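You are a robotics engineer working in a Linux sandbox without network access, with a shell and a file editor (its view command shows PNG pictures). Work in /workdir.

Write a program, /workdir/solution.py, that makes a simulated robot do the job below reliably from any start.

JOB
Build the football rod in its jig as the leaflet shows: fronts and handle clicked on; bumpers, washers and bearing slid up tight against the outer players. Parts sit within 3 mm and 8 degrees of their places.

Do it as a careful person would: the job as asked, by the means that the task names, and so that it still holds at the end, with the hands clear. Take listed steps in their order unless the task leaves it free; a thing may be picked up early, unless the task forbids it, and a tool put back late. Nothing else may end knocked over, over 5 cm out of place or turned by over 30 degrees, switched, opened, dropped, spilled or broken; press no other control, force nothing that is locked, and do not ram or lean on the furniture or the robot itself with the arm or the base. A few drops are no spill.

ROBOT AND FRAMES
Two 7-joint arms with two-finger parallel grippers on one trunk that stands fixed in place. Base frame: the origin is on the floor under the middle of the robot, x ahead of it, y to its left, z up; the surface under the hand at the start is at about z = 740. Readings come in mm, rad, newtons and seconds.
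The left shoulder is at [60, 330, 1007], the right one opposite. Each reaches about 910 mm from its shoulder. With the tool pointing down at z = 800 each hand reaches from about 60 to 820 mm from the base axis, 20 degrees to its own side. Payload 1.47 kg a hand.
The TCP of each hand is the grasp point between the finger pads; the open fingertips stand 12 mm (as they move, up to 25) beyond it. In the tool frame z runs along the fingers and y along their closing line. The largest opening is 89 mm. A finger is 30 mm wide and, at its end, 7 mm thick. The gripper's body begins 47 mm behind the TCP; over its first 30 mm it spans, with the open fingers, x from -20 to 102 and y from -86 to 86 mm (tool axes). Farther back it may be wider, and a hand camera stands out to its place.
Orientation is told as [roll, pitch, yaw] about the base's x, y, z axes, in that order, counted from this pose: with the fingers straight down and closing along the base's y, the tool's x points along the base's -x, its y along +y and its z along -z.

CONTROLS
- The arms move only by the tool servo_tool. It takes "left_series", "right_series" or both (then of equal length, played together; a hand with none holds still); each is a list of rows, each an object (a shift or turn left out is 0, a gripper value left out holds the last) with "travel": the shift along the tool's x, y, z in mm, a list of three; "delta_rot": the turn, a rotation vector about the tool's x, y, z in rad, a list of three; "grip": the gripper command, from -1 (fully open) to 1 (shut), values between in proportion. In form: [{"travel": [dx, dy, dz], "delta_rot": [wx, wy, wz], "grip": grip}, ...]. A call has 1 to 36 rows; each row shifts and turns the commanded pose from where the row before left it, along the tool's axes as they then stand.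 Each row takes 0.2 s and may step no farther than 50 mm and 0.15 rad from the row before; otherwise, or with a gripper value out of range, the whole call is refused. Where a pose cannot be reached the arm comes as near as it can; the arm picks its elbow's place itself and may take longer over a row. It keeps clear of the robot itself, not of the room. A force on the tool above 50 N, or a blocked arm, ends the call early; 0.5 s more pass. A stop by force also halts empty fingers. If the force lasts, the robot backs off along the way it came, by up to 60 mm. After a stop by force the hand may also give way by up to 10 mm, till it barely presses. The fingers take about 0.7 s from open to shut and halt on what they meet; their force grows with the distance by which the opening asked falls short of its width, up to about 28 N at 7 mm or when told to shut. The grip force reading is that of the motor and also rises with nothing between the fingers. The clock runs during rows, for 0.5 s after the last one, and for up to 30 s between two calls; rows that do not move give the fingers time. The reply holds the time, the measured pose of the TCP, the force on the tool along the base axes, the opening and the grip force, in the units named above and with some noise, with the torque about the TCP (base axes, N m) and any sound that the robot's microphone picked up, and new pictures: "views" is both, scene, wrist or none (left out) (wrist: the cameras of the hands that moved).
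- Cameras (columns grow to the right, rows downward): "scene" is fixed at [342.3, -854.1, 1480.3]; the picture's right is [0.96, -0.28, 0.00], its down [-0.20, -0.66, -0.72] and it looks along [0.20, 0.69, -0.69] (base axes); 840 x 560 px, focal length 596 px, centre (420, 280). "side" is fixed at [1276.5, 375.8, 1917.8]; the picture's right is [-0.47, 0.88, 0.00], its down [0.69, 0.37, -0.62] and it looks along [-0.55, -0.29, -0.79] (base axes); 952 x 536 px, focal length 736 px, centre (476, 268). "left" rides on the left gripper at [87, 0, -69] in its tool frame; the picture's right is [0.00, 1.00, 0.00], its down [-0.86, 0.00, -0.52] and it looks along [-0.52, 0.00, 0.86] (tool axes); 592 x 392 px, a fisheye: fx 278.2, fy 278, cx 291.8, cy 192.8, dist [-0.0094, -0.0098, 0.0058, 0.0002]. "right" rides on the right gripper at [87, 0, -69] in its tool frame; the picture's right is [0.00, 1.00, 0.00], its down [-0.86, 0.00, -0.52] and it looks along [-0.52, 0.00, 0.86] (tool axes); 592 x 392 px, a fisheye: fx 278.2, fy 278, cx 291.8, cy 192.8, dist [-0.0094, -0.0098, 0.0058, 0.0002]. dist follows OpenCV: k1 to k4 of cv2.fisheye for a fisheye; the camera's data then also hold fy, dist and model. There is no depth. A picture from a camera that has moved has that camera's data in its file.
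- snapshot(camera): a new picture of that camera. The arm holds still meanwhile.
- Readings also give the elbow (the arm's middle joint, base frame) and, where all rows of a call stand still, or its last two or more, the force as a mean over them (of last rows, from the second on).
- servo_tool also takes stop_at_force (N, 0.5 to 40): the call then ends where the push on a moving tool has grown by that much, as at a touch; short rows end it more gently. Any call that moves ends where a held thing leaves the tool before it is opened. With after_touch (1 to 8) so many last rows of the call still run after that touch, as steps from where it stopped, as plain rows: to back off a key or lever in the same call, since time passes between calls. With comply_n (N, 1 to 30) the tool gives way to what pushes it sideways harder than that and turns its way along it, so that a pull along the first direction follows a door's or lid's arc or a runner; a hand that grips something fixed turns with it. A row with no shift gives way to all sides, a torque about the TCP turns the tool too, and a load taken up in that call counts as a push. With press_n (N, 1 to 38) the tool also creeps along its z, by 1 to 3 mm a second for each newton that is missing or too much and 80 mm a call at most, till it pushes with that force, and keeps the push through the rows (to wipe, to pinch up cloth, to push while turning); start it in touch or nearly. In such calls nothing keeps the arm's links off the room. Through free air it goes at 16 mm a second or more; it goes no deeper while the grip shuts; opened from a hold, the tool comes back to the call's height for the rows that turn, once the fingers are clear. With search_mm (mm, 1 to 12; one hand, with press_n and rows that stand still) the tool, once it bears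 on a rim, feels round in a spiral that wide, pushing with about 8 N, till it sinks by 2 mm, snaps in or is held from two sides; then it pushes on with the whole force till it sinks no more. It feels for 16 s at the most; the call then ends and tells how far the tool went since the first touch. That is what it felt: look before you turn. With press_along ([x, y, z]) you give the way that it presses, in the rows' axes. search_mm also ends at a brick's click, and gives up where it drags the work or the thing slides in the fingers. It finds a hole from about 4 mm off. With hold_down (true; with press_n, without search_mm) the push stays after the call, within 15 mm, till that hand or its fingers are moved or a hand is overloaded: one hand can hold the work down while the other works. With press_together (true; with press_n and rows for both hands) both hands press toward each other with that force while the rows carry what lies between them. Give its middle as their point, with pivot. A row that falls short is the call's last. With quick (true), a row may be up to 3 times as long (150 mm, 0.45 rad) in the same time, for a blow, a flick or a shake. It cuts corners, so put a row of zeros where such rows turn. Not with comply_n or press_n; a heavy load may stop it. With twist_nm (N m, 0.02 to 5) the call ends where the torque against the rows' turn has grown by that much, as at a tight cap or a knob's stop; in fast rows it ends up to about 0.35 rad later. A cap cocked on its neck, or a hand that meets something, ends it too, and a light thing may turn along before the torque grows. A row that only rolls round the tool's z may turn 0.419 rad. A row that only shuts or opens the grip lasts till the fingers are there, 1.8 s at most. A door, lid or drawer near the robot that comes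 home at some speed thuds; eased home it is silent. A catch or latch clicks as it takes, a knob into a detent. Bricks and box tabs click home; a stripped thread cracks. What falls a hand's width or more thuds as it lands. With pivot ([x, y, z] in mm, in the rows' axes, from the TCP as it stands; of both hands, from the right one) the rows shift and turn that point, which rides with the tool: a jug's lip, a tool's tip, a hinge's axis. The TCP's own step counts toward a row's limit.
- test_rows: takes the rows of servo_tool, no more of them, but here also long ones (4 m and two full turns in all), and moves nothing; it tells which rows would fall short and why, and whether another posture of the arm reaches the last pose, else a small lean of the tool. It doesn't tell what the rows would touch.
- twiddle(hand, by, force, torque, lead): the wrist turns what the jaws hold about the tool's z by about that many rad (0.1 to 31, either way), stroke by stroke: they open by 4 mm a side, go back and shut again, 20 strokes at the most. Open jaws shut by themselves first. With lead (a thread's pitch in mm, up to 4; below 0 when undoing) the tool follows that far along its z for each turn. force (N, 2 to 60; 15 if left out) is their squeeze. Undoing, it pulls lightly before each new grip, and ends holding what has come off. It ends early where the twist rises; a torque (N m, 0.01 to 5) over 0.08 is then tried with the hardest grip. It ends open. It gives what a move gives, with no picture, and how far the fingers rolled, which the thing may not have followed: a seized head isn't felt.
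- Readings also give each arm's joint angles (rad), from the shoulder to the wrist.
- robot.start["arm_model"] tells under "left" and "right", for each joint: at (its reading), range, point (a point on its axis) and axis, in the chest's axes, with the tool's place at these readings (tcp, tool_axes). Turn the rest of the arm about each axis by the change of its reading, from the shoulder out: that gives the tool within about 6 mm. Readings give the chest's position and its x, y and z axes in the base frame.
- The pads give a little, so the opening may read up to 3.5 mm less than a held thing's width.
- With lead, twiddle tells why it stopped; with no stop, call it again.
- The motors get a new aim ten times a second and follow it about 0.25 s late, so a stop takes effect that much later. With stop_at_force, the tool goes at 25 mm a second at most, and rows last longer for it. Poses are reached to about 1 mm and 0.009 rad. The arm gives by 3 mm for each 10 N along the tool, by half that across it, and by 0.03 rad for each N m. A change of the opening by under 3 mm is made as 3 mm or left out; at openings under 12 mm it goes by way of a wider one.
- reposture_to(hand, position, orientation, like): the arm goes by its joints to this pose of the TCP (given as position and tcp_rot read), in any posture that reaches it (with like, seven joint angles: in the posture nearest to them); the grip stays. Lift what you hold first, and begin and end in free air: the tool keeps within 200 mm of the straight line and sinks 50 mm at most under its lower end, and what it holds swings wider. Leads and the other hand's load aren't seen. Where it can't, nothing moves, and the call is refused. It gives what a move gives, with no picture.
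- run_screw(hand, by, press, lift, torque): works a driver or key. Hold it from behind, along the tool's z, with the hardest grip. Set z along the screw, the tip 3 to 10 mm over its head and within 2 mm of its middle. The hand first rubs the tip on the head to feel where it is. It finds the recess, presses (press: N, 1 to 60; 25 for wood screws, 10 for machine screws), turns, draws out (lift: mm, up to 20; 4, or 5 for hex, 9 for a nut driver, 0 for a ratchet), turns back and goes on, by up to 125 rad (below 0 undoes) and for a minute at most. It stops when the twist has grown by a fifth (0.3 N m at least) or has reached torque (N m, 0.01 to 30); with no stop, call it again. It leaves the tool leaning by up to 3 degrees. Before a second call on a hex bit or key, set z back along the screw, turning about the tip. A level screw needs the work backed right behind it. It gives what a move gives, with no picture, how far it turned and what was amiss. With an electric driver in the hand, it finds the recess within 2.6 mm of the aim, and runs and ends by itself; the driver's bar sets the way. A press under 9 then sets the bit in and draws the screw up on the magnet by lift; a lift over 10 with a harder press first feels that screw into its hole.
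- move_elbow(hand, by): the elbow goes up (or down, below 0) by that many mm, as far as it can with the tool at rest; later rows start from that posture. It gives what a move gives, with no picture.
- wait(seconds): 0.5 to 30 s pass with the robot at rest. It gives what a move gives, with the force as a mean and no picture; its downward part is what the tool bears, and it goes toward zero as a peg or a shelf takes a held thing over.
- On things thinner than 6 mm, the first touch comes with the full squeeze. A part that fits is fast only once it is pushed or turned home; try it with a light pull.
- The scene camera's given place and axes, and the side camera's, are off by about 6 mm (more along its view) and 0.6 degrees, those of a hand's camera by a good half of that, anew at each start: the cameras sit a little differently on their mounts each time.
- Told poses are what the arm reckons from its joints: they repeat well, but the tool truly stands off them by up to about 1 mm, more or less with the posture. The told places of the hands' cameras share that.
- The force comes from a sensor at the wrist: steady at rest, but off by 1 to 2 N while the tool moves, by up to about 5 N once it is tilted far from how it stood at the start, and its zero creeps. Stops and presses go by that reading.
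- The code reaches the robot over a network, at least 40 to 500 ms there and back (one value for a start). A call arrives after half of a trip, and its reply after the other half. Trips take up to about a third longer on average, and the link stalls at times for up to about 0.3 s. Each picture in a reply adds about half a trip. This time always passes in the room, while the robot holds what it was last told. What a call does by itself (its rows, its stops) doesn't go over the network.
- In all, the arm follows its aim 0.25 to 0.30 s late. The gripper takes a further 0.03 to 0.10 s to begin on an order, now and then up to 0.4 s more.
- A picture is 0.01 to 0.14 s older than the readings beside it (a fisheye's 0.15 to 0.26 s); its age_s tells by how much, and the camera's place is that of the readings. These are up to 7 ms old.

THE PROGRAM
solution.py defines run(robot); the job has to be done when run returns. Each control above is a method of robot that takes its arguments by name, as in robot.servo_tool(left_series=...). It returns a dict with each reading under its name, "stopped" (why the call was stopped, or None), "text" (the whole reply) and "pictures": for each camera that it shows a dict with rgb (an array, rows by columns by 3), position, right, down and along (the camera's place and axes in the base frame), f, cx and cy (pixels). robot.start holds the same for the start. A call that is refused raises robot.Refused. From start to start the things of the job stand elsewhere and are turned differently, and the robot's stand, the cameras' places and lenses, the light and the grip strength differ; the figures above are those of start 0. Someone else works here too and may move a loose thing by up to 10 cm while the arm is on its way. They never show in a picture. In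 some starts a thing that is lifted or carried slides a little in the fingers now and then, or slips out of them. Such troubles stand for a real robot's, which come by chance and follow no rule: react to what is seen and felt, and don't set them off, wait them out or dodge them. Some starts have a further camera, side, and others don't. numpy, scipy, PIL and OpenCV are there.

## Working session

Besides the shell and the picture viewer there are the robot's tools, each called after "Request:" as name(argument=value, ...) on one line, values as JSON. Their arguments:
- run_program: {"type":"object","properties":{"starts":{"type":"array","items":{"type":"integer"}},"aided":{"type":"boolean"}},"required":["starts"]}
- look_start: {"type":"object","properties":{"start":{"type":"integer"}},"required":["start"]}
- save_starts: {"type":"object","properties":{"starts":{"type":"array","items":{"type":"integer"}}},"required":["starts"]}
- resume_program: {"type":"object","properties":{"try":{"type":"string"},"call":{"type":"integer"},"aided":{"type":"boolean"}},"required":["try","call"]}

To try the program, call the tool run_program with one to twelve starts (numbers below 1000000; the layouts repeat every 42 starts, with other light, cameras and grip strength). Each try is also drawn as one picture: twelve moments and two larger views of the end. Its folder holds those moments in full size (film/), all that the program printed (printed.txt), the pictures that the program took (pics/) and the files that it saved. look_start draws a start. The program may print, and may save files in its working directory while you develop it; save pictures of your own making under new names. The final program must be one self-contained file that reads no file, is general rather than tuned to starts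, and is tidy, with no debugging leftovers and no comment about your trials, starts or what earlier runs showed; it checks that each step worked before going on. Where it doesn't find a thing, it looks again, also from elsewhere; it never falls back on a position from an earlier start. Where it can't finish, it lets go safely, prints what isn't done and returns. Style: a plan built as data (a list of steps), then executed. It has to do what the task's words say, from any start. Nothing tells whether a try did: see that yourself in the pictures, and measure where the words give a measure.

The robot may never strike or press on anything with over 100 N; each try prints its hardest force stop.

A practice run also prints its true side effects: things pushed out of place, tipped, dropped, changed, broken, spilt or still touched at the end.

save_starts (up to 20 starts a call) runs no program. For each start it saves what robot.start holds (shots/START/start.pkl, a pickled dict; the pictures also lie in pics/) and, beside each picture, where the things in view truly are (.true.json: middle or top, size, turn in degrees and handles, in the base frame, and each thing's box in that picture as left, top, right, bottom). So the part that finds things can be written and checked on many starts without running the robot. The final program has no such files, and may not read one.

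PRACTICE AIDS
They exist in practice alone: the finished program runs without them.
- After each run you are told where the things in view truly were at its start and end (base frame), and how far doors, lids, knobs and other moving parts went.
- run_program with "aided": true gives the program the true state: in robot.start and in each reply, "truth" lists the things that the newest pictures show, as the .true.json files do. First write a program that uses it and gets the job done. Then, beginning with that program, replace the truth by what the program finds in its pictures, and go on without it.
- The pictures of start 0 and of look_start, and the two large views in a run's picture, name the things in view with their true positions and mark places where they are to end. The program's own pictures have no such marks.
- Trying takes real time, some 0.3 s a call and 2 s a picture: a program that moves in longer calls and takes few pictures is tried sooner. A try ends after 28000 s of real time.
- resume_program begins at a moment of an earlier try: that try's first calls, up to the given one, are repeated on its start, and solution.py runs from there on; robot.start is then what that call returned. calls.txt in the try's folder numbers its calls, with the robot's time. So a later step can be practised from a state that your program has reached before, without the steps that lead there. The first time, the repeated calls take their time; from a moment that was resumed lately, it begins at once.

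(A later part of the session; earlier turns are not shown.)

View /workdir/tmp/a.png

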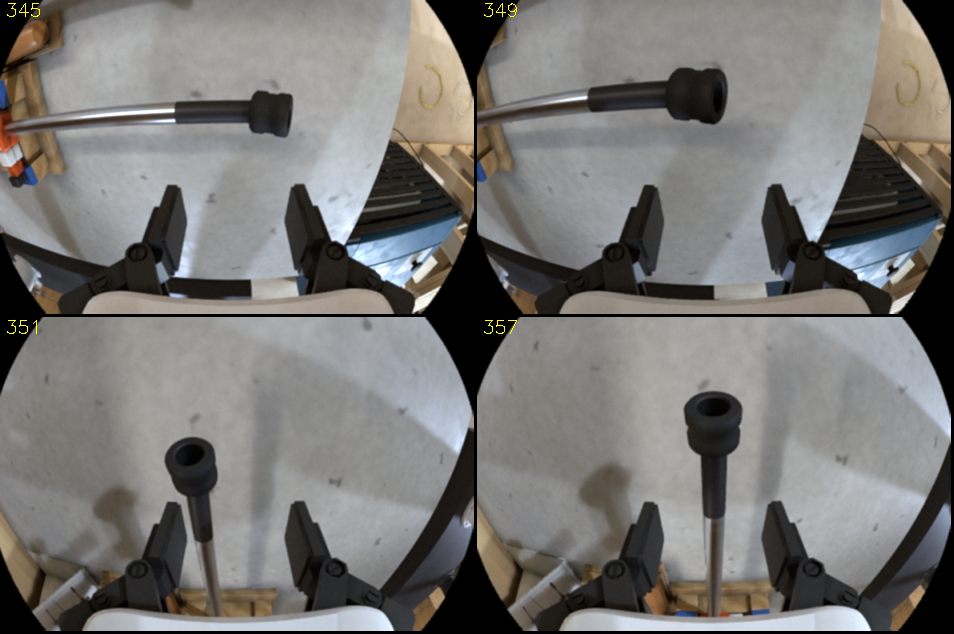

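```bash
cd /workdir && ls && wc -l src/*.py && cat src/10_geometry.py src/15_things.py
```

```text
ba.py
devlog.py
dv.py
dv2.py
e1.py
e2.py
ed.py
fake.py
kin.py
lg.sh
lib0.py
m1.py
m10.py
m11.py
m12.py
m13.py
m14.py
m15.py
m16.py
m17.py
m18.py
m19.py
m2.py
m20.py
m21.py
m22.py
m23.py
m24.py
m25.py
m26.py
m27.py
m28.py
m29.py
m3.py
m30.py
m31.py
m32.py
m33.py
m4.py
m5.py
m6.py
m7.py
m8.py
m9.py
mk.sh
mkdev.py
mont.py
pics
runs
rv.py
sb.py
shots
solution.py
src
start0
t1.py
t2.py
t3.py
t4.py
t5.py
t6.py
t7.py
tc.py
tmp
x_drop.py
  171 src/10_geometry.py
  116 src/15_things.py
  280 src/20_vision.py
  216 src/30_hands.py
  382 src/40_bench.py
  308 src/50_grasps.py
  360 src/60_steps.py
   71 src/70_plan.py
 1904 total
"""Builds the three-man football rod in its jig."""
import time
from collections import namedtuple
from contextlib import suppress
from functools import lru_cache
from itertools import product

import cv2
import numpy as np
from scipy.sparse import csr_matrix
from scipy.sparse.csgraph import dijkstra
from scipy.spatial import ConvexHull
from scipy.spatial.transform import Rotation

# ---------------------------------------------------------------- poses

X, Y, Z = np.eye(3)
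TOOL_DOWN = np.diag([-1.0, 1.0, -1.0, 1.0])


def unit(v):
    return v / np.maximum(np.linalg.norm(v, axis=-1, keepdims=True), 1e-9)


def wrap(angle):
    return (angle + np.pi) % (2 * np.pi) - np.pi


def pose(shift=(0, 0, 0), turn=(0, 0, 0)):
    """A 4 x 4 pose from a shift and a rotation vector."""
    T = np.eye(4)
    T[:3, :3] = cv2.Rodrigues(np.array(turn, float))[0]
    T[:3, 3] = shift
    return T


def flat_pose(x, y, z, yaw):
    return pose((x, y, z), (0, 0, yaw))


def inverse(T):
    U = np.eye(4)
    U[:3, :3] = T[:3, :3].T
    U[:3, 3] = -T[:3, :3].T @ T[:3, 3]
    return U


def apply(T, points):
    return np.asarray(points, float) @ T[:3, :3].T + T[:3, 3]


def shifted(T, by):
    """The pose moved by a vector of the base frame."""
    return pose(by) @ T


def turn_of(T):
    return Rotation.from_matrix(T[:3, :3]).as_rotvec()


def yaw_of(T):
    return np.arctan2(T[1, 0], T[0, 0])


def distance(A, B):
    return np.linalg.norm(A[:3, 3] - B[:3, 3])


def angle_between(A, B):
    return np.linalg.norm(turn_of(inverse(A) @ B))


def backed(T, by):
    """The tool pose drawn back along its fingers."""
    return T @ pose((0, 0, -by))


def heading(angle):
    return np.array([np.cos(angle), np.sin(angle), 0.0])


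# ---------------------------------------------------------------- shapes

class Solid:
    """A convex piece of a thing. One without a colour only hides others."""

    def __init__(self, points, colour=None):
        hull = ConvexHull(points)
        self.colour = colour
        self.points = hull.points[hull.vertices]
        self.planes = np.unique(hull.equations.round(6), axis=0)
        ends, normals = [], []
        for face, others in enumerate(hull.neighbors):
            for corner, other in enumerate(others):
                pair = hull.equations[[face, other], :3]
                if other > face and pair[0] @ pair[1] < 0.99999:
                    ends.append(hull.points[np.delete(hull.simplices[face], corner)])
                    normals.append(pair)
        self.ends, self.normals = np.array(ends), np.array(normals)

    def outline(self, eye, spacing):
        """Points on the outline as seen from eye, with tangents and outward normals."""
        facing = np.einsum("eki,ei->ek", self.normals, eye - self.ends[:, 0]) > 0
        rim = facing[:, 0] != facing[:, 1]
        a, b = self.ends[rim, 0], self.ends[rim, 1]
        sight = unit((a + b) / 2 - eye)
        length = np.linalg.norm(np.cross(b - a, sight), axis=1)
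        total = np.cumsum(length)
        at = np.arange(spacing / 2, length.sum(), spacing)
        edge = np.searchsorted(total, at)
        points = b[edge] + (a - b)[edge] * ((total[edge] - at) / length[edge])[:, None]
        tangents = unit(b - a)[edge]
        normals = unit(np.cross(tangents, points - eye))
        normals *= np.sign(np.sum(normals * self.normals[rim].sum(1)[edge], 1))[:, None]
        return points, tangents, normals

    def entry(self, eye, points):
        """Where the rays from eye through the points enter (1 is at the point; inf is a miss)."""
        rate = (points - eye) @ self.planes[:, :3].T
        rate[np.abs(rate) < 1e-9] = 1e-9
        t = -(self.planes[:, :3] @ eye + self.planes[:, 3]) / rate
        enter = np.where(rate < 0, t, 0).max(1)
        leave = np.where(rate > 0, t, np.inf).min(1)
        return np.where(enter < leave, enter, np.inf)


def corners(xs, ys, zs):
    return np.array([(x, y, z) for x in xs for y in ys for z in zs], float)


def block(xs, ys, zs, colour=None):
    return Solid(corners(xs, ys, zs), colour)


def pillow(xs, half_width, zs, radius, colour):
    """A block with rounded edges and corners."""
    angles = np.linspace(0, np.pi / 2, 4)
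    cuts = [radius * (1 - np.array([np.cos(a) * np.cos(b), np.sin(a) * np.cos(b), np.sin(b)])) for a in angles for b in angles]
    return Solid(np.vstack([corners((xs[0] + x, xs[1] - x), (y - half_width, half_width - y), (zs[0] + z, zs[1] - z))
                            for x, y, z in cuts]), colour)


def lathe(profile, colour=None, sides=32):
    """A round piece about the y axis; the profile is (y, radius)."""
    a = np.arange(sides) * 2 * np.pi / sides
    return Solid(np.vstack([np.c_[r * np.cos(a), np.full(sides, y), r * np.sin(a)] for y, r in profile]), colour)


def box(xs, ys, zs):
    """A box as a matrix of half edges and middle, so that a pose can be multiplied onto it."""
    spans = np.array([xs, ys, zs], float)
    B = np.diag([*np.abs(np.diff(spans)[:, 0]) / 2, 1.0])
    B[:3, 3] = spans.mean(1)
    return B


def box_corners(boxes):
    return np.vstack([apply(B, corners((-1, 1), (-1, 1), (-1, 1))) for B in boxes])


def clearance(boxes, others, far=40.0):
    """The smallest gap between two sets of boxes (below 0 where they overlap), up to far."""
    apart = boxes[:, None, :3, 3] - others[None, :, :3, 3]
    spans = np.abs(boxes[:, None, :3, :3]).sum(-1) + np.abs(others[None, :, :3, :3]).sum(-1)
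    i, j = np.nonzero(np.all(np.abs(apart) < spans + far, axis=-1))
    if not len(i):
        return far
    a, b = boxes[i, :3, :3].swapaxes(1, 2), others[j, :3, :3].swapaxes(1, 2)
    axes = unit(np.concatenate([a, b, np.cross(a[:, :, None], b[:, None]).reshape(-1, 9, 3)], axis=1))
    gaps = np.abs(axes @ apart[i, j, :, None])[..., 0] - np.abs(axes @ np.concatenate([a, b], 1).swapaxes(1, 2)).sum(-1)
    return min(far, np.where(np.abs(axes).sum(-1) > 0.5, gaps, -np.inf).max(1).min())


# ---------------------------------------------------------------- the things of the job (mm)
# The jig's frame lies on the table under the middle nest: x toward the heads, y to the rod's short end.
# A player's frame lies under its middle, x toward the head. Round things have their axis along y.

TABLE = 740.0
PLATE = 12.0
BED = 42.0
RIM = 50.7
NESTS = (185.0, 0.0, -185.0)
HALF = 14.0
TORSO = 17.0
GROOVE = 13.6
ROD_RADIUS = 8.0
ROD_END = 370.0
ROD_SHIFT = -110.5
ROD_ON_REST = 32.0
SLEEVE = 60.0
RACK_FLOOR = 8.0


class Kind:
    """What a thing looks like (solids) and what room it takes (boxes)."""

    def __init__(self, name, solids, boxes, radius=None, half_length=None):
        self.name, self.solids, self.boxes = name, solids, np.array(boxes)
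        self.radius, self.half_length = radius, half_length


def jig_kind():
    solids = [block((-78, 78), (-224, 224), (0, PLATE))]
    boxes = [box((-78, 78), (-224, 224), (0, PLATE))]
    for y in NESTS:
        for end, start in ((1, 38.3), (-1, 42.3)):
            walls = [((end * start, end * 68.7), (y + side * 11.8, y + side * 19.8), (BED, RIM)) for side in (-1, 1)]
            walls.append(((end * 60.6, end * 68.7), (y - 13, y + 13), (BED, RIM)))
            post = ((end * start, end * 68.7), (y - 19.8, y + 19.8), (0, BED))
            solids += [block(*wall, "blue") for wall in walls] + [block(*post)]
            boxes += [box(*piece) for piece in walls + [post]]
        solids.append(block((-43, 39), (y - 14, y + 14), (0, BED)))
        boxes.append(box((-43, 39), (y - 14, y + 14), (0, BED)))
    return Kind("jig", solids, boxes)


def player_kind(name):
    """A back lies with its parting face up, a front with it down."""
    def height(h):
        return h if name == "front" else HALF - h

    pieces = [((-60, -45.9), 11.0, HALF, 2.5, "black"), ((-47.5, -26), 9.1, 8.6, 2.2, "orange"),
              ((-29.5, -8), 13.0, 13.0, 3.1, "white"), ((-9.6, 32.9), TORSO, HALF, 3.5, "orange")]
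    solids = [pillow(xs, half, sorted((height(0), height(h))), r, colour) for xs, half, h, r, colour in pieces]
    boxes = [box(xs, (-half, half), (height(0), height(h))) for xs, half, h, _, _ in pieces]
    solids.append(Solid(np.array([(47.9 + 12 * np.cos(a) * np.cos(b), 11.8 * np.sin(a) * np.cos(b), height(1.2 + 12.8 * np.sin(b)))
                                  for a in np.arange(32) * np.pi / 16 for b in np.linspace(0, np.pi / 2, 7)]), "tan"))
    solids.append(block((32.8, 39), (-5.9, 5.9), (height(0), height(3)), None if name == "front" else "tan"))
    solids.append(block((GROOVE - 8, GROOVE + 8), (-17.6, 17.6), (height(-0.2), height(6))))
    boxes.append(box((33, 60), (-11.8, 11.8), (0, HALF)))
    if name == "front":
        solids += [block((-5.2, 29.2), (side * 4.95, side * 9.05), (HALF - 1, HALF + 0.1), "white") for side in (-1, 1)]
    return Kind(name, solids, boxes)


def round_kind(name, profiles, colour, bore, bore_colour, open_ends=(-1, 1)):
    half = max(y for profile in profiles for y, _ in profile)
    radius = round(max(r for profile in profiles for _, r in profile))
    solids = [lathe(profile, colour) for profile in profiles]
    solids += [lathe([(end * half, bore), (end * (half + 0.1), bore)], bore_colour) for end in open_ends]
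    return Kind(name, solids, round_boxes(radius, -half, half), radius, half)


def round_boxes(radius, start, end):
    wide, narrow = (-radius, radius), (-0.42 * radius, 0.42 * radius)
    return [pose(turn=(0, angle, 0)) @ box(wide, (start, end), narrow) for angle in np.arange(4) * np.pi / 4]


def spool(half, flange, radius, waist, chamfer):
    return [[(end * (half - flange), radius), (end * (half - chamfer), radius), (end * half, radius - chamfer)]
            for end in (-1, 1)] + [[(1 - half, waist), (half - 1, waist)]]


JIG = jig_kind()
BACK, FRONT = player_kind("back"), player_kind("front")
BUMPER = round_kind("bumper", spool(12.5, 8, 14.9, 13.7, 1.4), "black", 8.7, None)
WASHER = round_kind("washer", [[(-2, 15.75), (2, 15.75)]], "pale", 9.1, "hole")
BEARING = round_kind("bearing", spool(16.5, 4.6, 18.7, 17.1, 0.5), "pale", 8.1, "hole")
HANDLE = round_kind("handle", [[(55, 14), (53, 16), (50, 16.2), (43, 15.3)],
                               [(46, 14.4), (20, 15.9), (-10, 15.9), (-38, 15.7), (-46, 15.1), (-52, 12.3), (-55, 4)]],
                    "brown", 7.9, "black", (1,))
ROD = Kind("rod", [lathe([(SLEEVE - ROD_END, 7.8), (ROD_END - 2.5, 7.8), (ROD_END, 6.2)], "metal"),
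                   lathe([(2.5 - ROD_END, 8), (SLEEVE - ROD_END, 8)], "black"),
                   lathe([(-ROD_END, 6.2), (2.5 - ROD_END, 7.8)], "metal")],
           round_boxes(ROD_RADIUS, -ROD_END, ROD_END), ROD_RADIUS, ROD_END)
REST = Kind("rest", [block((-20, 20), (-250, 250), (0, 8), "wood")],
            [box((-20, 20), (-250, 250), (0, 8)), *(box((-20, 20), (y - 12, y + 12), (0, 33)) for y in (-230, 230))])
RACK = Kind("rack", [block((-20, 20), (-210, 210), (0, RACK_FLOOR), "wood")],
            [box((-20, 20), (-210, 210), (0, RACK_FLOOR)), *(box((-18, 18), (y - 7.5, y + 7.5), (0, 18)) for y in (190, 25)),
             *(box((-17, 17), (y - half, y + half), (0, 13.5)) for y, half in ((140, 12), (75, 12), (-30, 16), (-145, 52)))])
LEAFLET = Kind("leaflet", [], [pose((36, 0, 0), (0, 0.66, 0)) @ box((0, 40), (-240, 240), (z, z + 34)) for z in range(0, 340, 34)])
TABLE_BOX = box((0, 1200), (-900, 900), (TABLE - 100, TABLE))
RACK_SEATS = [(kind, pose((0, y, RACK_FLOOR + kind.radius)))
              for kind, y in ((WASHER, 190), (BUMPER, 140), (BUMPER, 75), (WASHER, 25), (BEARING, -30), (HANDLE, -145))]
ROD_IN_JIG = pose((GROOVE, ROD_SHIFT, BED + HALF))
HOLES = [y - ROD_SHIFT for y in NESTS]


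def composite(parts):
    """The solids of several (kind, pose) as those of one thing."""
    return [Solid(apply(T, solid.points), solid.colour) for kind, T in parts for solid in kind.solids]


FULL_RACK = composite([(RACK, np.eye(4)), *RACK_SEATS])
ROD_WITH_REST = composite([(REST, pose((0, 0, -ROD_ON_REST))), (ROD, np.eye(4))])
SLEEVE_END = [lathe([(2.5 - SLEEVE / 2, 8), (SLEEVE / 2, 8)], "black"), lathe([(SLEEVE / 2, 7.8), (SLEEVE, 7.8)], "metal"),
              lathe([(SLEEVE, 7.8), (ROD_END, 7.8)])]
```

```bash
cd /workdir && cat src/20_vision.py src/30_hands.py
```

```text
# ---------------------------------------------------------------- pictures

def white_balance(picture):
    """The colour of the picture's nearly neutral parts, which are mostly the table."""
    rgb = np.asarray(picture["rgb"], np.float32)[::4, ::4].reshape(-1, 3)
    neutral = rgb[(rgb.min(1) > 15) & (rgb.max(1) < 245) & (rgb[:, 0] < 1.6 * rgb[:, 2]) & (rgb[:, 0] > 0.8 * rgb[:, 2])]
    return np.median(neutral / neutral.mean(1, keepdims=True), axis=0) if len(neutral) else np.ones(3, np.float32)


class View:
    """A picture with its lens, the pose of its camera and the boxes of the robot that hide parts of it."""

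    def __init__(self, picture, balance, mount=np.eye(4), blockers=()):
        self.rgb = cv2.GaussianBlur(np.asarray(picture["rgb"], np.float32) / balance, (0, 0), 0.7)
        self.focal = np.array([picture["f"], picture.get("fy", picture["f"])])
        self.centre = np.array([picture["cx"], picture["cy"]])
        self.dist = picture["dist"] if picture.get("model") == "fisheye" else None
        turn = Rotation.from_matrix(np.c_[picture["right"], picture["down"], picture["along"]])
        self.told = pose(picture["position"], turn.as_rotvec())
        self.pose = self.told @ mount
        self.blockers = list(blockers)

    @property
    def eye(self):
        return self.pose[:3, 3]

    def lens(self, q):
        """Pixels of points in the camera's frame."""
        if self.dist is None:
            return self.centre + self.focal * q[..., :2] / np.maximum(q[..., 2:], 1.0)
        r = np.maximum(np.hypot(q[..., 0], q[..., 1]), 1e-9)
        angle = np.arctan2(r, q[..., 2])
        bend = 1 + sum(k * angle ** (2 * i + 2) for i, k in enumerate(self.dist))
        return self.centre + self.focal * q[..., :2] * (angle * bend / r)[..., None]

    def pixels(self, points):
        return self.lens(apply(inverse(self.pose), points))

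    def shows(self, pixels, margin=2):
        size = np.array(self.rgb.shape[1::-1])
        inside = np.all((pixels > margin) & (pixels < size - 1 - margin), axis=-1)
        if self.dist is not None:
            inside &= np.linalg.norm((pixels - self.centre) / self.focal, axis=-1) < 1.03 - margin / self.focal[0]
        return inside

    def sample(self, pixels):
        grid = np.asarray(pixels, np.float32).reshape(len(pixels), -1, 2)
        colours = cv2.remap(self.rgb, grid, None, cv2.INTER_CUBIC, borderMode=cv2.BORDER_REPLICATE)
        return np.maximum(colours, 0).reshape(np.shape(pixels)[:-1] + (3,))

    def hidden(self, points, others=()):
        """Which points of the base frame lie behind the robot's boxes or the other boxes."""
        boxes = np.array([*self.blockers, *others]).reshape(-1, 4, 4)
        back = np.linalg.inv(boxes)
        eye = (back[:, :3, :3] @ self.eye + back[:, :3, 3])[:, None]
        rate = (points - self.eye) @ back[:, :3, :3].swapaxes(1, 2) + 1e-12
        near, far = (-np.sign(rate) - eye) / rate, (np.sign(rate) - eye) / rate
        return np.any((near.max(-1) < np.minimum(far.min(-1), 1)) & (near.max(-1) > 0), axis=0)


def likeness(rgb, colour):
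    """A number that is higher on the named colour than on what lies round it."""
    r, g, b = np.moveaxis(rgb, -1, 0)
    total = r + g + b + 25
    light, red, yellow = np.log(total), (r - g) / total, (g - b) / total
    warmth = red + yellow
    return {"blue": lambda: -3 * warmth,
            "orange": lambda: 3 * red,
            "tan": lambda: 0.4 * light - 5 * np.abs(warmth - 0.12),
            "wood": lambda: -4 * np.abs(warmth - 0.17),
            "brown": lambda: -9 * np.hypot(red - 0.115, yellow - 0.07),
            "white": lambda: light - 3 * np.abs(warmth),
            "black": lambda: -light - 2 * np.abs(warmth),
            "light": lambda: light,
            "warm": lambda: 4 * warmth}[colour]()


def paleness(rgb):
    """1 on greys and whites, 0 on what is coloured or dark."""
    total = rgb.sum(-1) + 25
    return np.clip((0.17 - np.abs((rgb[..., 0] - rgb[..., 2]) / total - 0.03)) / 0.06, 0, 1) * np.clip((total - 60) / 50, 0, 1)


def contrast(inside, outside, colour):
    """How much an edge looks like the border of that colour. Metal, pale things and holes in them show any change."""
    if colour not in ("metal", "pale", "hole"):
        return likeness(inside, colour) - likeness(outside, colour)
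    change = np.hypot(contrast(inside, outside, "light"), contrast(inside, outside, "warm"))
    return change if colour == "metal" else np.minimum(1.6 * change, 1) * paleness(inside if colour == "pale" else outside) ** 2


def model_edges(view, solids, T, others=(), spacing=3.0):
    """Visible outline points of a model at pose T, in the model's frame, with tangents, normals and colours."""
    eye = apply(inverse(T), view.eye)
    found = []
    for solid in solids:
        if solid.colour:
            per_pixel = np.linalg.norm(np.clip(eye, solid.points.min(0), solid.points.max(0)) - eye) / view.focal[0]
            points, tangents, normals = solid.outline(eye, spacing * per_pixel)
            found.append((points, tangents, normals, np.full(len(points), solid.colour, object)))
    points, tangents, normals, colours = (np.concatenate(part) for part in zip(*found))
    keep = view.shows(view.pixels(apply(T, points)), 4)
    points, tangents, normals, colours = points[keep], tangents[keep], normals[keep], colours[keep]
    reach = np.linalg.norm(points - eye, axis=1)
    probes = points + np.array([-1.5, -0.3, 0.3, 2.0])[:, None, None] * normals * (reach / view.focal[0])[:, None]
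    entries = np.array([solid.entry(eye, probes.reshape(-1, 3)) for solid in solids]).reshape(len(solids), 4, -1)
    depth = (entries.min(0) - 1) * reach
    same = np.isfinite(depth) & (np.array([solid.colour for solid in solids], object)[entries.argmin(0)] == colours)
    keep = same[:2].all(0) & (~same[2:] & (depth[2:] > -3)).all(0)
    keep &= ~view.hidden(apply(T, probes[::3].reshape(-1, 3)), others).reshape(2, -1).any(0)
    return points[keep], tangents[keep], normals[keep], colours[keep]


def match_edges(view, edges, T, radius):
    """Looks across each outline point for its edge: model points, pixels, normals and weights."""
    points, tangents, normals, colours = edges
    at = view.pixels(apply(T, points))
    along = unit(view.pixels(apply(T, points + 0.1 * tangents)) - at)
    across = along[:, ::-1] * (1, -1)
    across *= np.sign(np.sum(across * (view.pixels(apply(T, points + 0.1 * normals)) - at), 1))[:, None]
    offsets = np.arange(-radius - 2, radius + 2.01, 0.5)
    line = at[:, None] + offsets[:, None] * across[:, None]
    rgb = sum(view.sample(line + side * along[:, None]) for side in (-1, 0, 1)) / 3
    drop = np.zeros((len(points), len(offsets) - 6))
    for colour in set(colours):
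        drop[colours == colour] = np.clip(contrast(rgb[colours == colour, :-6], rgb[colours == colour, 6:], colour), 0, 1)
    slope = np.linalg.norm(rgb[:, 2:-4] - rgb[:, 4:-2], axis=-1)
    offsets = offsets[3:-3]
    peak = (slope[:, 1:-1] >= slope[:, :-2]) & (slope[:, 1:-1] > slope[:, 2:])
    score = peak * (drop * np.sqrt(slope))[:, 1:-1] * np.exp(-0.7 * (offsets[1:-1] / radius) ** 2)
    best, rows = score.argmax(1) + 1, np.arange(len(points))
    before, top, after = (slope[rows, best + i] for i in (-1, 0, 1))
    offset = offsets[best] + np.clip(0.25 * (after - before) / np.maximum(2 * top - before - after, 1e-6), -0.3, 0.3)
    weight = np.clip((drop[rows, best] - 0.06) / 0.3, 0, 1) * np.clip(top / 5, 0, 1) * (score.max(1) > 0)
    return points, at + offset[:, None] * across, across, weight


class Fit:
    """Fits a model's outline to pictures.

    place(x, view) gives the model's pose in the camera's frame for the parameters x, which start
    at zero and are expected within sigma. agreement is the share of the outline that was found;
    in all_round every direction of the outline counts alike, so that a straight edge earns little."""

    def __init__(self, views, solids, place, sigma, radii=(8, 5, 3, 2), others=()):
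        sigma = np.asarray(sigma, float)
        x = np.zeros(len(sigma))
        self.x, self.agreement, self.all_round, self.count = x, 0.0, 0.0, 0
        for radius in radii:
            matches = []
            for view in views:
                T = view.pose @ place(x, view)
                edges = model_edges(view, solids, T, others)
                if len(edges[0]):
                    matches.append((view, *match_edges(view, edges, T, radius)))
            if not matches:
                return
            weight = np.concatenate([match[4] for match in matches])

            def misses(x):
                return np.concatenate([np.sum((view.lens(apply(place(x, view), points)) - pixels) * across, 1)
                                       for view, points, pixels, across, _ in matches])

            miss = misses(x)
            slopes = np.array([(misses(x + 1e-3 * s) - miss) * 1e3 for s in np.diag(sigma)]).T
            for scale in radius * np.array([0.6, 0.4, 0.25, 0.25]):
                w = 0.5 * weight / (1 + (miss / scale) ** 2) ** 2
                normal = slopes.T @ (w[:, None] * slopes) + np.eye(len(x))
                x = x - sigma * np.linalg.solve(normal, slopes.T @ (w * miss) + x / sigma)
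                miss = misses(x)
        self.matches, self.miss = matches, miss
        self.x, self.count = x, len(weight)
        found = ((weight > 0.2) & (np.abs(miss) < 1.2)) * min(self.count / 25, 1)
        rarity = np.concatenate([1 / np.sum(np.clip(match[3] @ match[3].T, 0, 1) ** 8, 1) for match in matches])
        self.agreement, self.all_round = found.mean(), np.average(found, weights=rarity)


def fit_pose(views, solids, T, sigma, radii=(8, 5, 3, 2), others=(), frame=None):
    """Fits a model near the pose T. sigma holds shifts along and turns about the axes of frame (or of T)."""
    middle = T if frame is None else frame
    local = inverse(middle) @ T
    fit = Fit(views, solids, lambda x, view: inverse(view.pose) @ middle @ pose(x[:3], x[3:]) @ local,
              np.maximum(sigma, 1e-6), radii, others)
    fit.pose = middle @ pose(fit.x[:3], fit.x[3:]) @ local
    return fit


def best_fit(views, solids, starts, *arguments):
    """The best of the fits from one pose or several."""
    return max((fit_pose(views, solids, T, *arguments) for T in np.reshape(starts, (-1, 4, 4))), key=lambda fit: fit.agreement)


class Scan:
    """Searches a picture for a model's outline on a map of the level at the given height.

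    What lies behind the masks (boxes) counts as unseen."""

    PITCH, CELL, WAYS = 1.5, 48, 16

    def __init__(self, view, middle, reach, height, size, masks=()):
        self.view, self.height, self.maps = view, height, {}
        self.border = int(1.3 * size / self.PITCH) + 30
        self.cells = np.ceil(2 * np.array(reach) / self.PITCH / self.CELL).astype(int)
        shape = self.cells * self.CELL + 2 * self.border
        self.origin = np.array(middle[:2]) - shape * self.PITCH / 2
        grid = np.moveaxis(np.indices(shape), 0, -1) * self.PITCH + self.origin
        pixels = view.pixels(np.dstack([grid, np.full(shape, height)]))
        self.rgb, self.seen = cv2.GaussianBlur(view.sample(pixels), (0, 0), 0.6), view.shows(pixels).astype(np.uint8)
        for mask in (*masks, *view.blockers):
            points = box_corners([mask])
            if points[:, 2].max() < view.eye[2] - 10:
                cv2.fillConvexPoly(self.seen, cv2.convexHull(self.on_map(points)[:, ::-1].astype(np.int32)), 0)

    def edge_map(self, colour, way):
        if (colour, way) not in self.maps:
            step = 1.6 * np.array([np.sin(2 * np.pi * way / self.WAYS), np.cos(2 * np.pi * way / self.WAYS)])
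            outside, inside = (cv2.warpAffine(self.rgb, np.c_[np.eye(2), s], self.rgb.shape[1::-1]) for s in (-step, step))
            strength = np.clip((contrast(inside, outside, colour) - 0.05) / 0.25, 0, 1).astype(np.float32) * self.seen
            self.maps[colour, way] = cv2.GaussianBlur(cv2.dilate(strength, np.ones((2, 2))), (0, 0), 0.8).astype(np.float16)
        return self.maps[colour, way]

    def on_map(self, points):
        eye = self.view.eye
        level = eye + (points - eye) * ((self.height - eye[2]) / (points[:, 2] - eye[2]))[:, None]
        return (level[:, :2] - self.origin) / self.PITCH

    def run(self, solids, stances, colour=None):
        """The best (score, pose) of each cell. Stances are poses over the origin; cells without the colour are left out."""
        found, half = [], self.CELL // 2
        for cell in np.ndindex(*self.cells):
            i, j = self.border + half + self.CELL * np.array(cell)
            window = np.s_[i - half - 6:i + half + 6, j - half - 6:j + half + 6]
            if np.sum(self.seen[window] * (likeness(self.rgb[window], colour) > 0.5 if colour else 1)) >= 25:
                place = (*(self.origin + self.PITCH * np.array([i, j])), 0)
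                found.append(max((self.try_stance(solids, shifted(T, place)) for T in stances), key=lambda result: result[0]))
        return sorted(found, key=lambda result: -result[0])

    def try_stance(self, solids, T):
        points, tangents, normals, colours = model_edges(self.view, solids, T, spacing=5.0)
        at = self.on_map(apply(T, points))
        across = (self.on_map(apply(T, points + tangents)) - at)[:, ::-1] * (1, -1)
        across *= np.sign(np.sum(across * (self.on_map(apply(T, points + normals)) - at), 1))[:, None]
        ways = np.round(np.arctan2(across[:, 1], across[:, 0]) * self.WAYS / (2 * np.pi)).astype(int) % self.WAYS
        total = np.zeros((self.CELL, self.CELL), np.float32)
        for (i, j), colour, way in zip(np.round(at).astype(int) - self.CELL // 2, colours, ways):
            window = self.edge_map(colour, way)[max(i, 0):i + self.CELL, max(j, 0):j + self.CELL]
            if window.shape == total.shape:
                total += window
        best = np.array(np.unravel_index(total.argmax(), total.shape)) - self.CELL // 2
        return total.max() / max(len(points) + 5, 20), shifted(T, (*(self.PITCH * best), 0))


def striped(view, T):
    """Whether the player at T shows the stripes of a front."""
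    along, across = np.meshgrid(np.arange(-2, 27, 2.0), np.arange(-11, 11.1, 1.0))
    chest = view.sample(view.pixels(apply(T, np.dstack([along, across, np.full_like(along, HALF)]))))
    orange = np.median(likeness(chest, "orange"), axis=1)
    return max(orange[:8].min(), orange[-8:].min()) < 0.55 * orange[9:14].mean()


def find_hole(view, rod, y, reach=10.0):
    """How clearly a hole shows near y on the rod, how far along from y it is, and how far it is rolled from the top.

    The reflections on the rod run along it, so only the rim of a hole changes the picture along the rod."""
    step, radius = 0.25, 2.7
    eye = apply(inverse(rod), view.eye)
    rolls = np.arctan2(eye[0], eye[2]) + np.arange(-1.2, 1.2, step / ROD_RADIUS)
    shifts = np.arange(-reach - 5, reach + 5, step)
    roll, shift = np.meshgrid(rolls, shifts)
    skin = view.sample(view.pixels(apply(rod, np.dstack([ROD_RADIUS * np.sin(roll), y + shift, ROD_RADIUS * np.cos(roll)]))))
    change = np.zeros(roll.shape, np.float32)
    change[2:-2] = np.tanh(contrast(skin[4:], skin[:-4], "metal") / 0.35)
    across, along = step * (np.indices((33, 33))[::-1] - 16)
    off = np.hypot(ROD_RADIUS * np.sin(across / ROD_RADIUS), along)
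    rim = np.exp(-((off - radius) / 0.4) ** 2) * np.abs(along)
    score = cv2.filter2D(change - np.median(change, axis=0), -1, rim / rim.sum(), borderType=cv2.BORDER_CONSTANT)
    i, j = np.unravel_index(score.argmax(), score.shape)
    return score[i, j], shifts[i], rolls[j]


# ---------------------------------------------------------------- the hands

OPEN = 88.8
SPAN = 636.0
WRIST = 247.0
CAMERA = np.array([87.0, 0.0, -69.0])


class Trouble(Exception):
    """A step went otherwise than planned."""


def tip_length(width):
    """How far the fingertips stand beyond the TCP at an opening."""
    return np.sqrt(55.0 ** 2 - (width / 2 - 9.0) ** 2) - 29.9


def finger_boxes(width):
    """The fingers, their links and the palm, in the tool's frame."""
    half, tip = width / 2, tip_length(width)
    parts = [((-15, 15), (half, half + 7), (tip - 10, tip)), ((-15, 15), (half, half + 12), (tip - 45, tip - 10)),
             ((-16, 16), (half - 2, half + 24), (tip - 60, tip - 45)), ((-18, 18), (0, half + 45), (tip - 105, tip - 60))]
    return np.array([box(xs, side * np.array(ys), zs) for xs, ys, zs in parts for side in (-1, 1)])


@lru_cache(64)
def gripper_boxes(width):
    body = [box((-20, 102), (-50, 50), (-77, -47)), box((-45, 110), (-52, 52), (-140, -77)), box((-60, 60), (-60, 60), (-300, -140))]
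    return np.concatenate([finger_boxes(width), body])


def tool_pose(position, yaw, lean=(0, 0, 0)):
    """Fingers down, turned by yaw and then leant by a rotation vector of the base frame."""
    return pose(position, lean) @ pose(turn=(0, 0, yaw)) @ TOOL_DOWN


def yaw_and_lean(T):
    axis = np.cross(-Z, T[:3, 2])
    lean = unit(axis) * np.arctan2(np.linalg.norm(axis), -T[2, 2])
    return yaw_of(pose(turn=-lean) @ T @ TOOL_DOWN), lean


class Hand:
    """One arm with its gripper and camera. load is the thing it holds, held that thing's pose in the tool's frame."""

    def __init__(self, rig, name):
        self.rig, self.name = rig, name
        self.side = 1 if name == "left" else -1
        self.shoulder = np.add(rig.reading["chest position"], rig.reading["arm_model"][name]["point"][0])
        self.mount, self.balance = np.eye(4), white_balance(rig.reading["pictures"][name])
        self.load, self.held = None, None
        self.aim = self.tool
        self.yaw = self.wound_yaw(self.aim)

    @property
    def tool(self):
        turn = Rotation.from_euler("xyz", self.rig.reading[self.name + "_tcp_rot"]).as_rotvec()
        return pose(self.rig.reading[self.name + "_position"], turn) @ TOOL_DOWN

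    @property
    def width(self):
        return self.rig.reading[self.name + "_width"]

    @property
    def grip_force(self):
        return self.rig.reading[self.name + "_grip_force"]

    @property
    def force(self):
        return np.array(self.rig.reading[self.name + "_wrist_force"], float)

    @property
    def twist(self):
        """How far the upper arm is rolled from the posture with the elbow up. Rows let it drift toward the joints' ends."""
        return abs(self.rig.reading[self.name + "_joint angles"][2])

    def posture(self, position, axis, yaw):
        """How far the wrist is from the shoulder (the arm spans 648 mm) and the last joint from its stop (0 to 2 pi)."""
        out = position - WRIST * axis - self.shoulder
        along = out @ axis
        aside = np.sqrt(np.maximum(np.sum(out ** 2, -1) - along ** 2, 0))
        return np.hypot(along, aside - 76), self.side * (yaw - np.arctan2(out[..., 1], out[..., 0]))

    def wound_yaw(self, T):
        """The yaw of a tool pose, counted the way round that the last joint allows."""
        yaw = yaw_and_lean(T)[0]
        return yaw - self.side * 2 * np.pi * np.floor((self.posture(T[:3, 3], T[:3, 2], yaw)[1] + 0.3) / (2 * np.pi))

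    def stretch(self, T):
        return self.posture(T[:3, 3], T[:3, 2], 0)[0]

    def reaches(self, T, span=SPAN):
        stretch, turn = self.posture(T[:3, 3], T[:3, 2], self.wound_yaw(T))
        return 130 < stretch < span and 0.12 < turn < 2 * np.pi - 0.45

    def drawn_in(self, T):
        """The tool pose, moved level toward the shoulder if it is out of reach."""
        return shifted(T, 1.2 * max(self.stretch(T) - SPAN - 4, 0) * unit((self.shoulder - T[:3, 3]) * (1, 1, 0)))

    def boxes(self, width):
        """The gripper at an opening, with its load, in the tool's frame."""
        gripper = gripper_boxes(round(width))
        return np.concatenate([gripper, self.held @ self.load.kind.boxes]) if self.load else gripper

    def line(self, start, yaw, goal, step, count=None):
        """Poses from start to goal, turning the way that the wrist allows, and the yaw at the end."""
        lean, (end_yaw, end_lean) = yaw_and_lean(start)[1], yaw_and_lean(goal)
        turn = wrap(end_yaw - yaw)
        if abs(turn) > 0.35:
            turn = self.wound_yaw(goal) - yaw
        swing = np.hypot(turn, np.linalg.norm(end_lean - lean)) + 0.4 * min(abs(turn), np.linalg.norm(end_lean - lean))
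        count = count or int(max(distance(start, goal) / step, swing / 0.13)) + 1
        poses = [tool_pose(start[:3, 3] + (goal[:3, 3] - start[:3, 3]) * s, yaw + turn * s, lean + (end_lean - lean) * s)
                 for s in np.arange(1, count + 1) / count]
        return poses, yaw + turn

    def move(self, *goals, step=45.0, width=None, **options):
        return self.rig.move({self: goals}, step, width, **options)

    def settle(self, goal, tolerance=0.5):
        return self.rig.settle({self: goal}, tolerance)

    def swing(self, goal):
        """Goes by the joints to a pose high in the air with the fingers down, and ends with the elbow up."""
        robot, out, yaw = self.rig.robot, goal[:3, 3] - self.shoulder, self.wound_yaw(goal)
        like = [-self.side * np.arctan2(out[1], out[0]), 0, 0, 2, 0, 1.2, self.posture(goal[:3, 3], -Z, yaw)[1] - np.pi]
        with suppress(robot.Refused):
            self.rig.reading.update(robot.reposture_to(hand=self.name, position=goal[:3, 3].tolist(),
                                                       orientation=[0, 0, float(wrap(yaw))], like=[float(a) for a in like]))
            self.aim, self.yaw = self.tool, self.wound_yaw(self.tool)

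    def raise_elbow(self):
        with suppress(self.rig.robot.Refused):
            self.rig.reading.update(self.rig.robot.move_elbow(hand=self.name, by=150))

    def grip(self, width):
        self.rig.grip([self], width)
        return self.width

    def view(self, picture):
        return View(picture, self.balance, self.mount, self.tool @ finger_boxes(self.width))

    def look(self):
        time.sleep(0.25)  # a picture is that much older than its readings
        self.rig.reading.update(self.rig.robot.snapshot(camera=self.name))
        return self.view(self.rig.reading["pictures"][self.name])


class Rig:
    """The robot with its latest readings."""

    def __init__(self, robot):
        self.robot, self.reading = robot, dict(robot.start)
        self.left, self.right = Hand(self, "left"), Hand(self, "right")
        self.hands = (self.left, self.right)
        self.snaps = 0

    def send(self, series, **options):
        reply = self.robot.servo_tool(**{hand.name + "_series": rows for hand, rows in series.items()}, **options)
        self.reading.update(reply)
        self.snaps += any(line.startswith("heard") and "snap" in line for line in reply["text"].splitlines())
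        for hand in self.hands:
            if hand.load:
                hand.load.pose = hand.tool @ hand.held
        return reply["stopped"] or ("out of reach" if "out of reach" in reply["text"] else None)

    def grip(self, hands, width):
        self.send({hand: [{"grip": float(np.clip(1 - 2 * width / OPEN, -1, 1))}] for hand in hands})

    def move(self, goals, step=45.0, width=None, **options):
        """Moves one hand or both through their goal poses. Returns why it was stopped, or None."""
        paths = {hand: [hand.aim] for hand in goals}
        yaws = {hand: hand.yaw for hand in goals}
        for leg in zip(*goals.values()):
            count = max(len(hand.line(paths[hand][-1], yaws[hand], goal, step)[0]) for hand, goal in zip(goals, leg))
            for hand, goal in zip(goals, leg):
                poses, yaws[hand] = hand.line(paths[hand][-1], yaws[hand], goal, step, count)
                paths[hand] += poses
        length = len(next(iter(paths.values())))
        for first in range(0, length - 1, 36):
            series = {}
            for hand, path in paths.items():
                steps = [inverse(a) @ b for a, b in zip(path[first:first + 36], path[first + 1:])]
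                series[hand] = [{"travel": T[:3, 3].tolist(), "delta_rot": turn_of(T).tolist()} for T in steps]
                if width is not None:
                    series[hand][0]["grip"] = float(np.clip(1 - 2 * width / OPEN, -1, 1))
            stopped = self.send(series, **options)
            for hand, path in paths.items():
                self.track(hand, path[first:first + 37], stopped or "press_n" in options)
            if stopped:
                return stopped
        return None

    @staticmethod
    def track(hand, path, cut_short):
        """Keeps up with where the arm is commanded to be, which its readings scatter round."""
        reached = min(range(len(path)), key=lambda i: np.linalg.norm((path[i] - hand.tool) * (100, 100, 100, 1)))
        for T in path[1:reached + 1] + [hand.tool]:
            hand.yaw += wrap(yaw_and_lean(T)[0] - hand.yaw)
        off = inverse(path[-1]) @ hand.tool
        loaded = np.linalg.norm(hand.force) > 4
        share = 1.0 if cut_short or (np.linalg.norm(off[:3, 3]) > 2.5 and not loaded) else 0.0 if loaded else 0.3
        hand.aim = path[-1] @ pose(share * off[:3, 3], share * turn_of(off))

    def settle(self, goals, tolerance=0.5):
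        """Moves to the goals and trims the positions until the readings agree with them."""
        stopped = self.move({hand: [goal] for hand, goal in goals.items()}, 25.0)
        for _ in range(3):
            offs = {hand: goal[:3, 3] - hand.tool[:3, 3] for hand, goal in goals.items()}
            trims = {hand: [shifted(hand.aim, 0.6 * off)] for hand, off in offs.items() if np.linalg.norm(off) > tolerance}
            if stopped or not trims:
                break
            stopped = self.move(trims)
        return stopped
```

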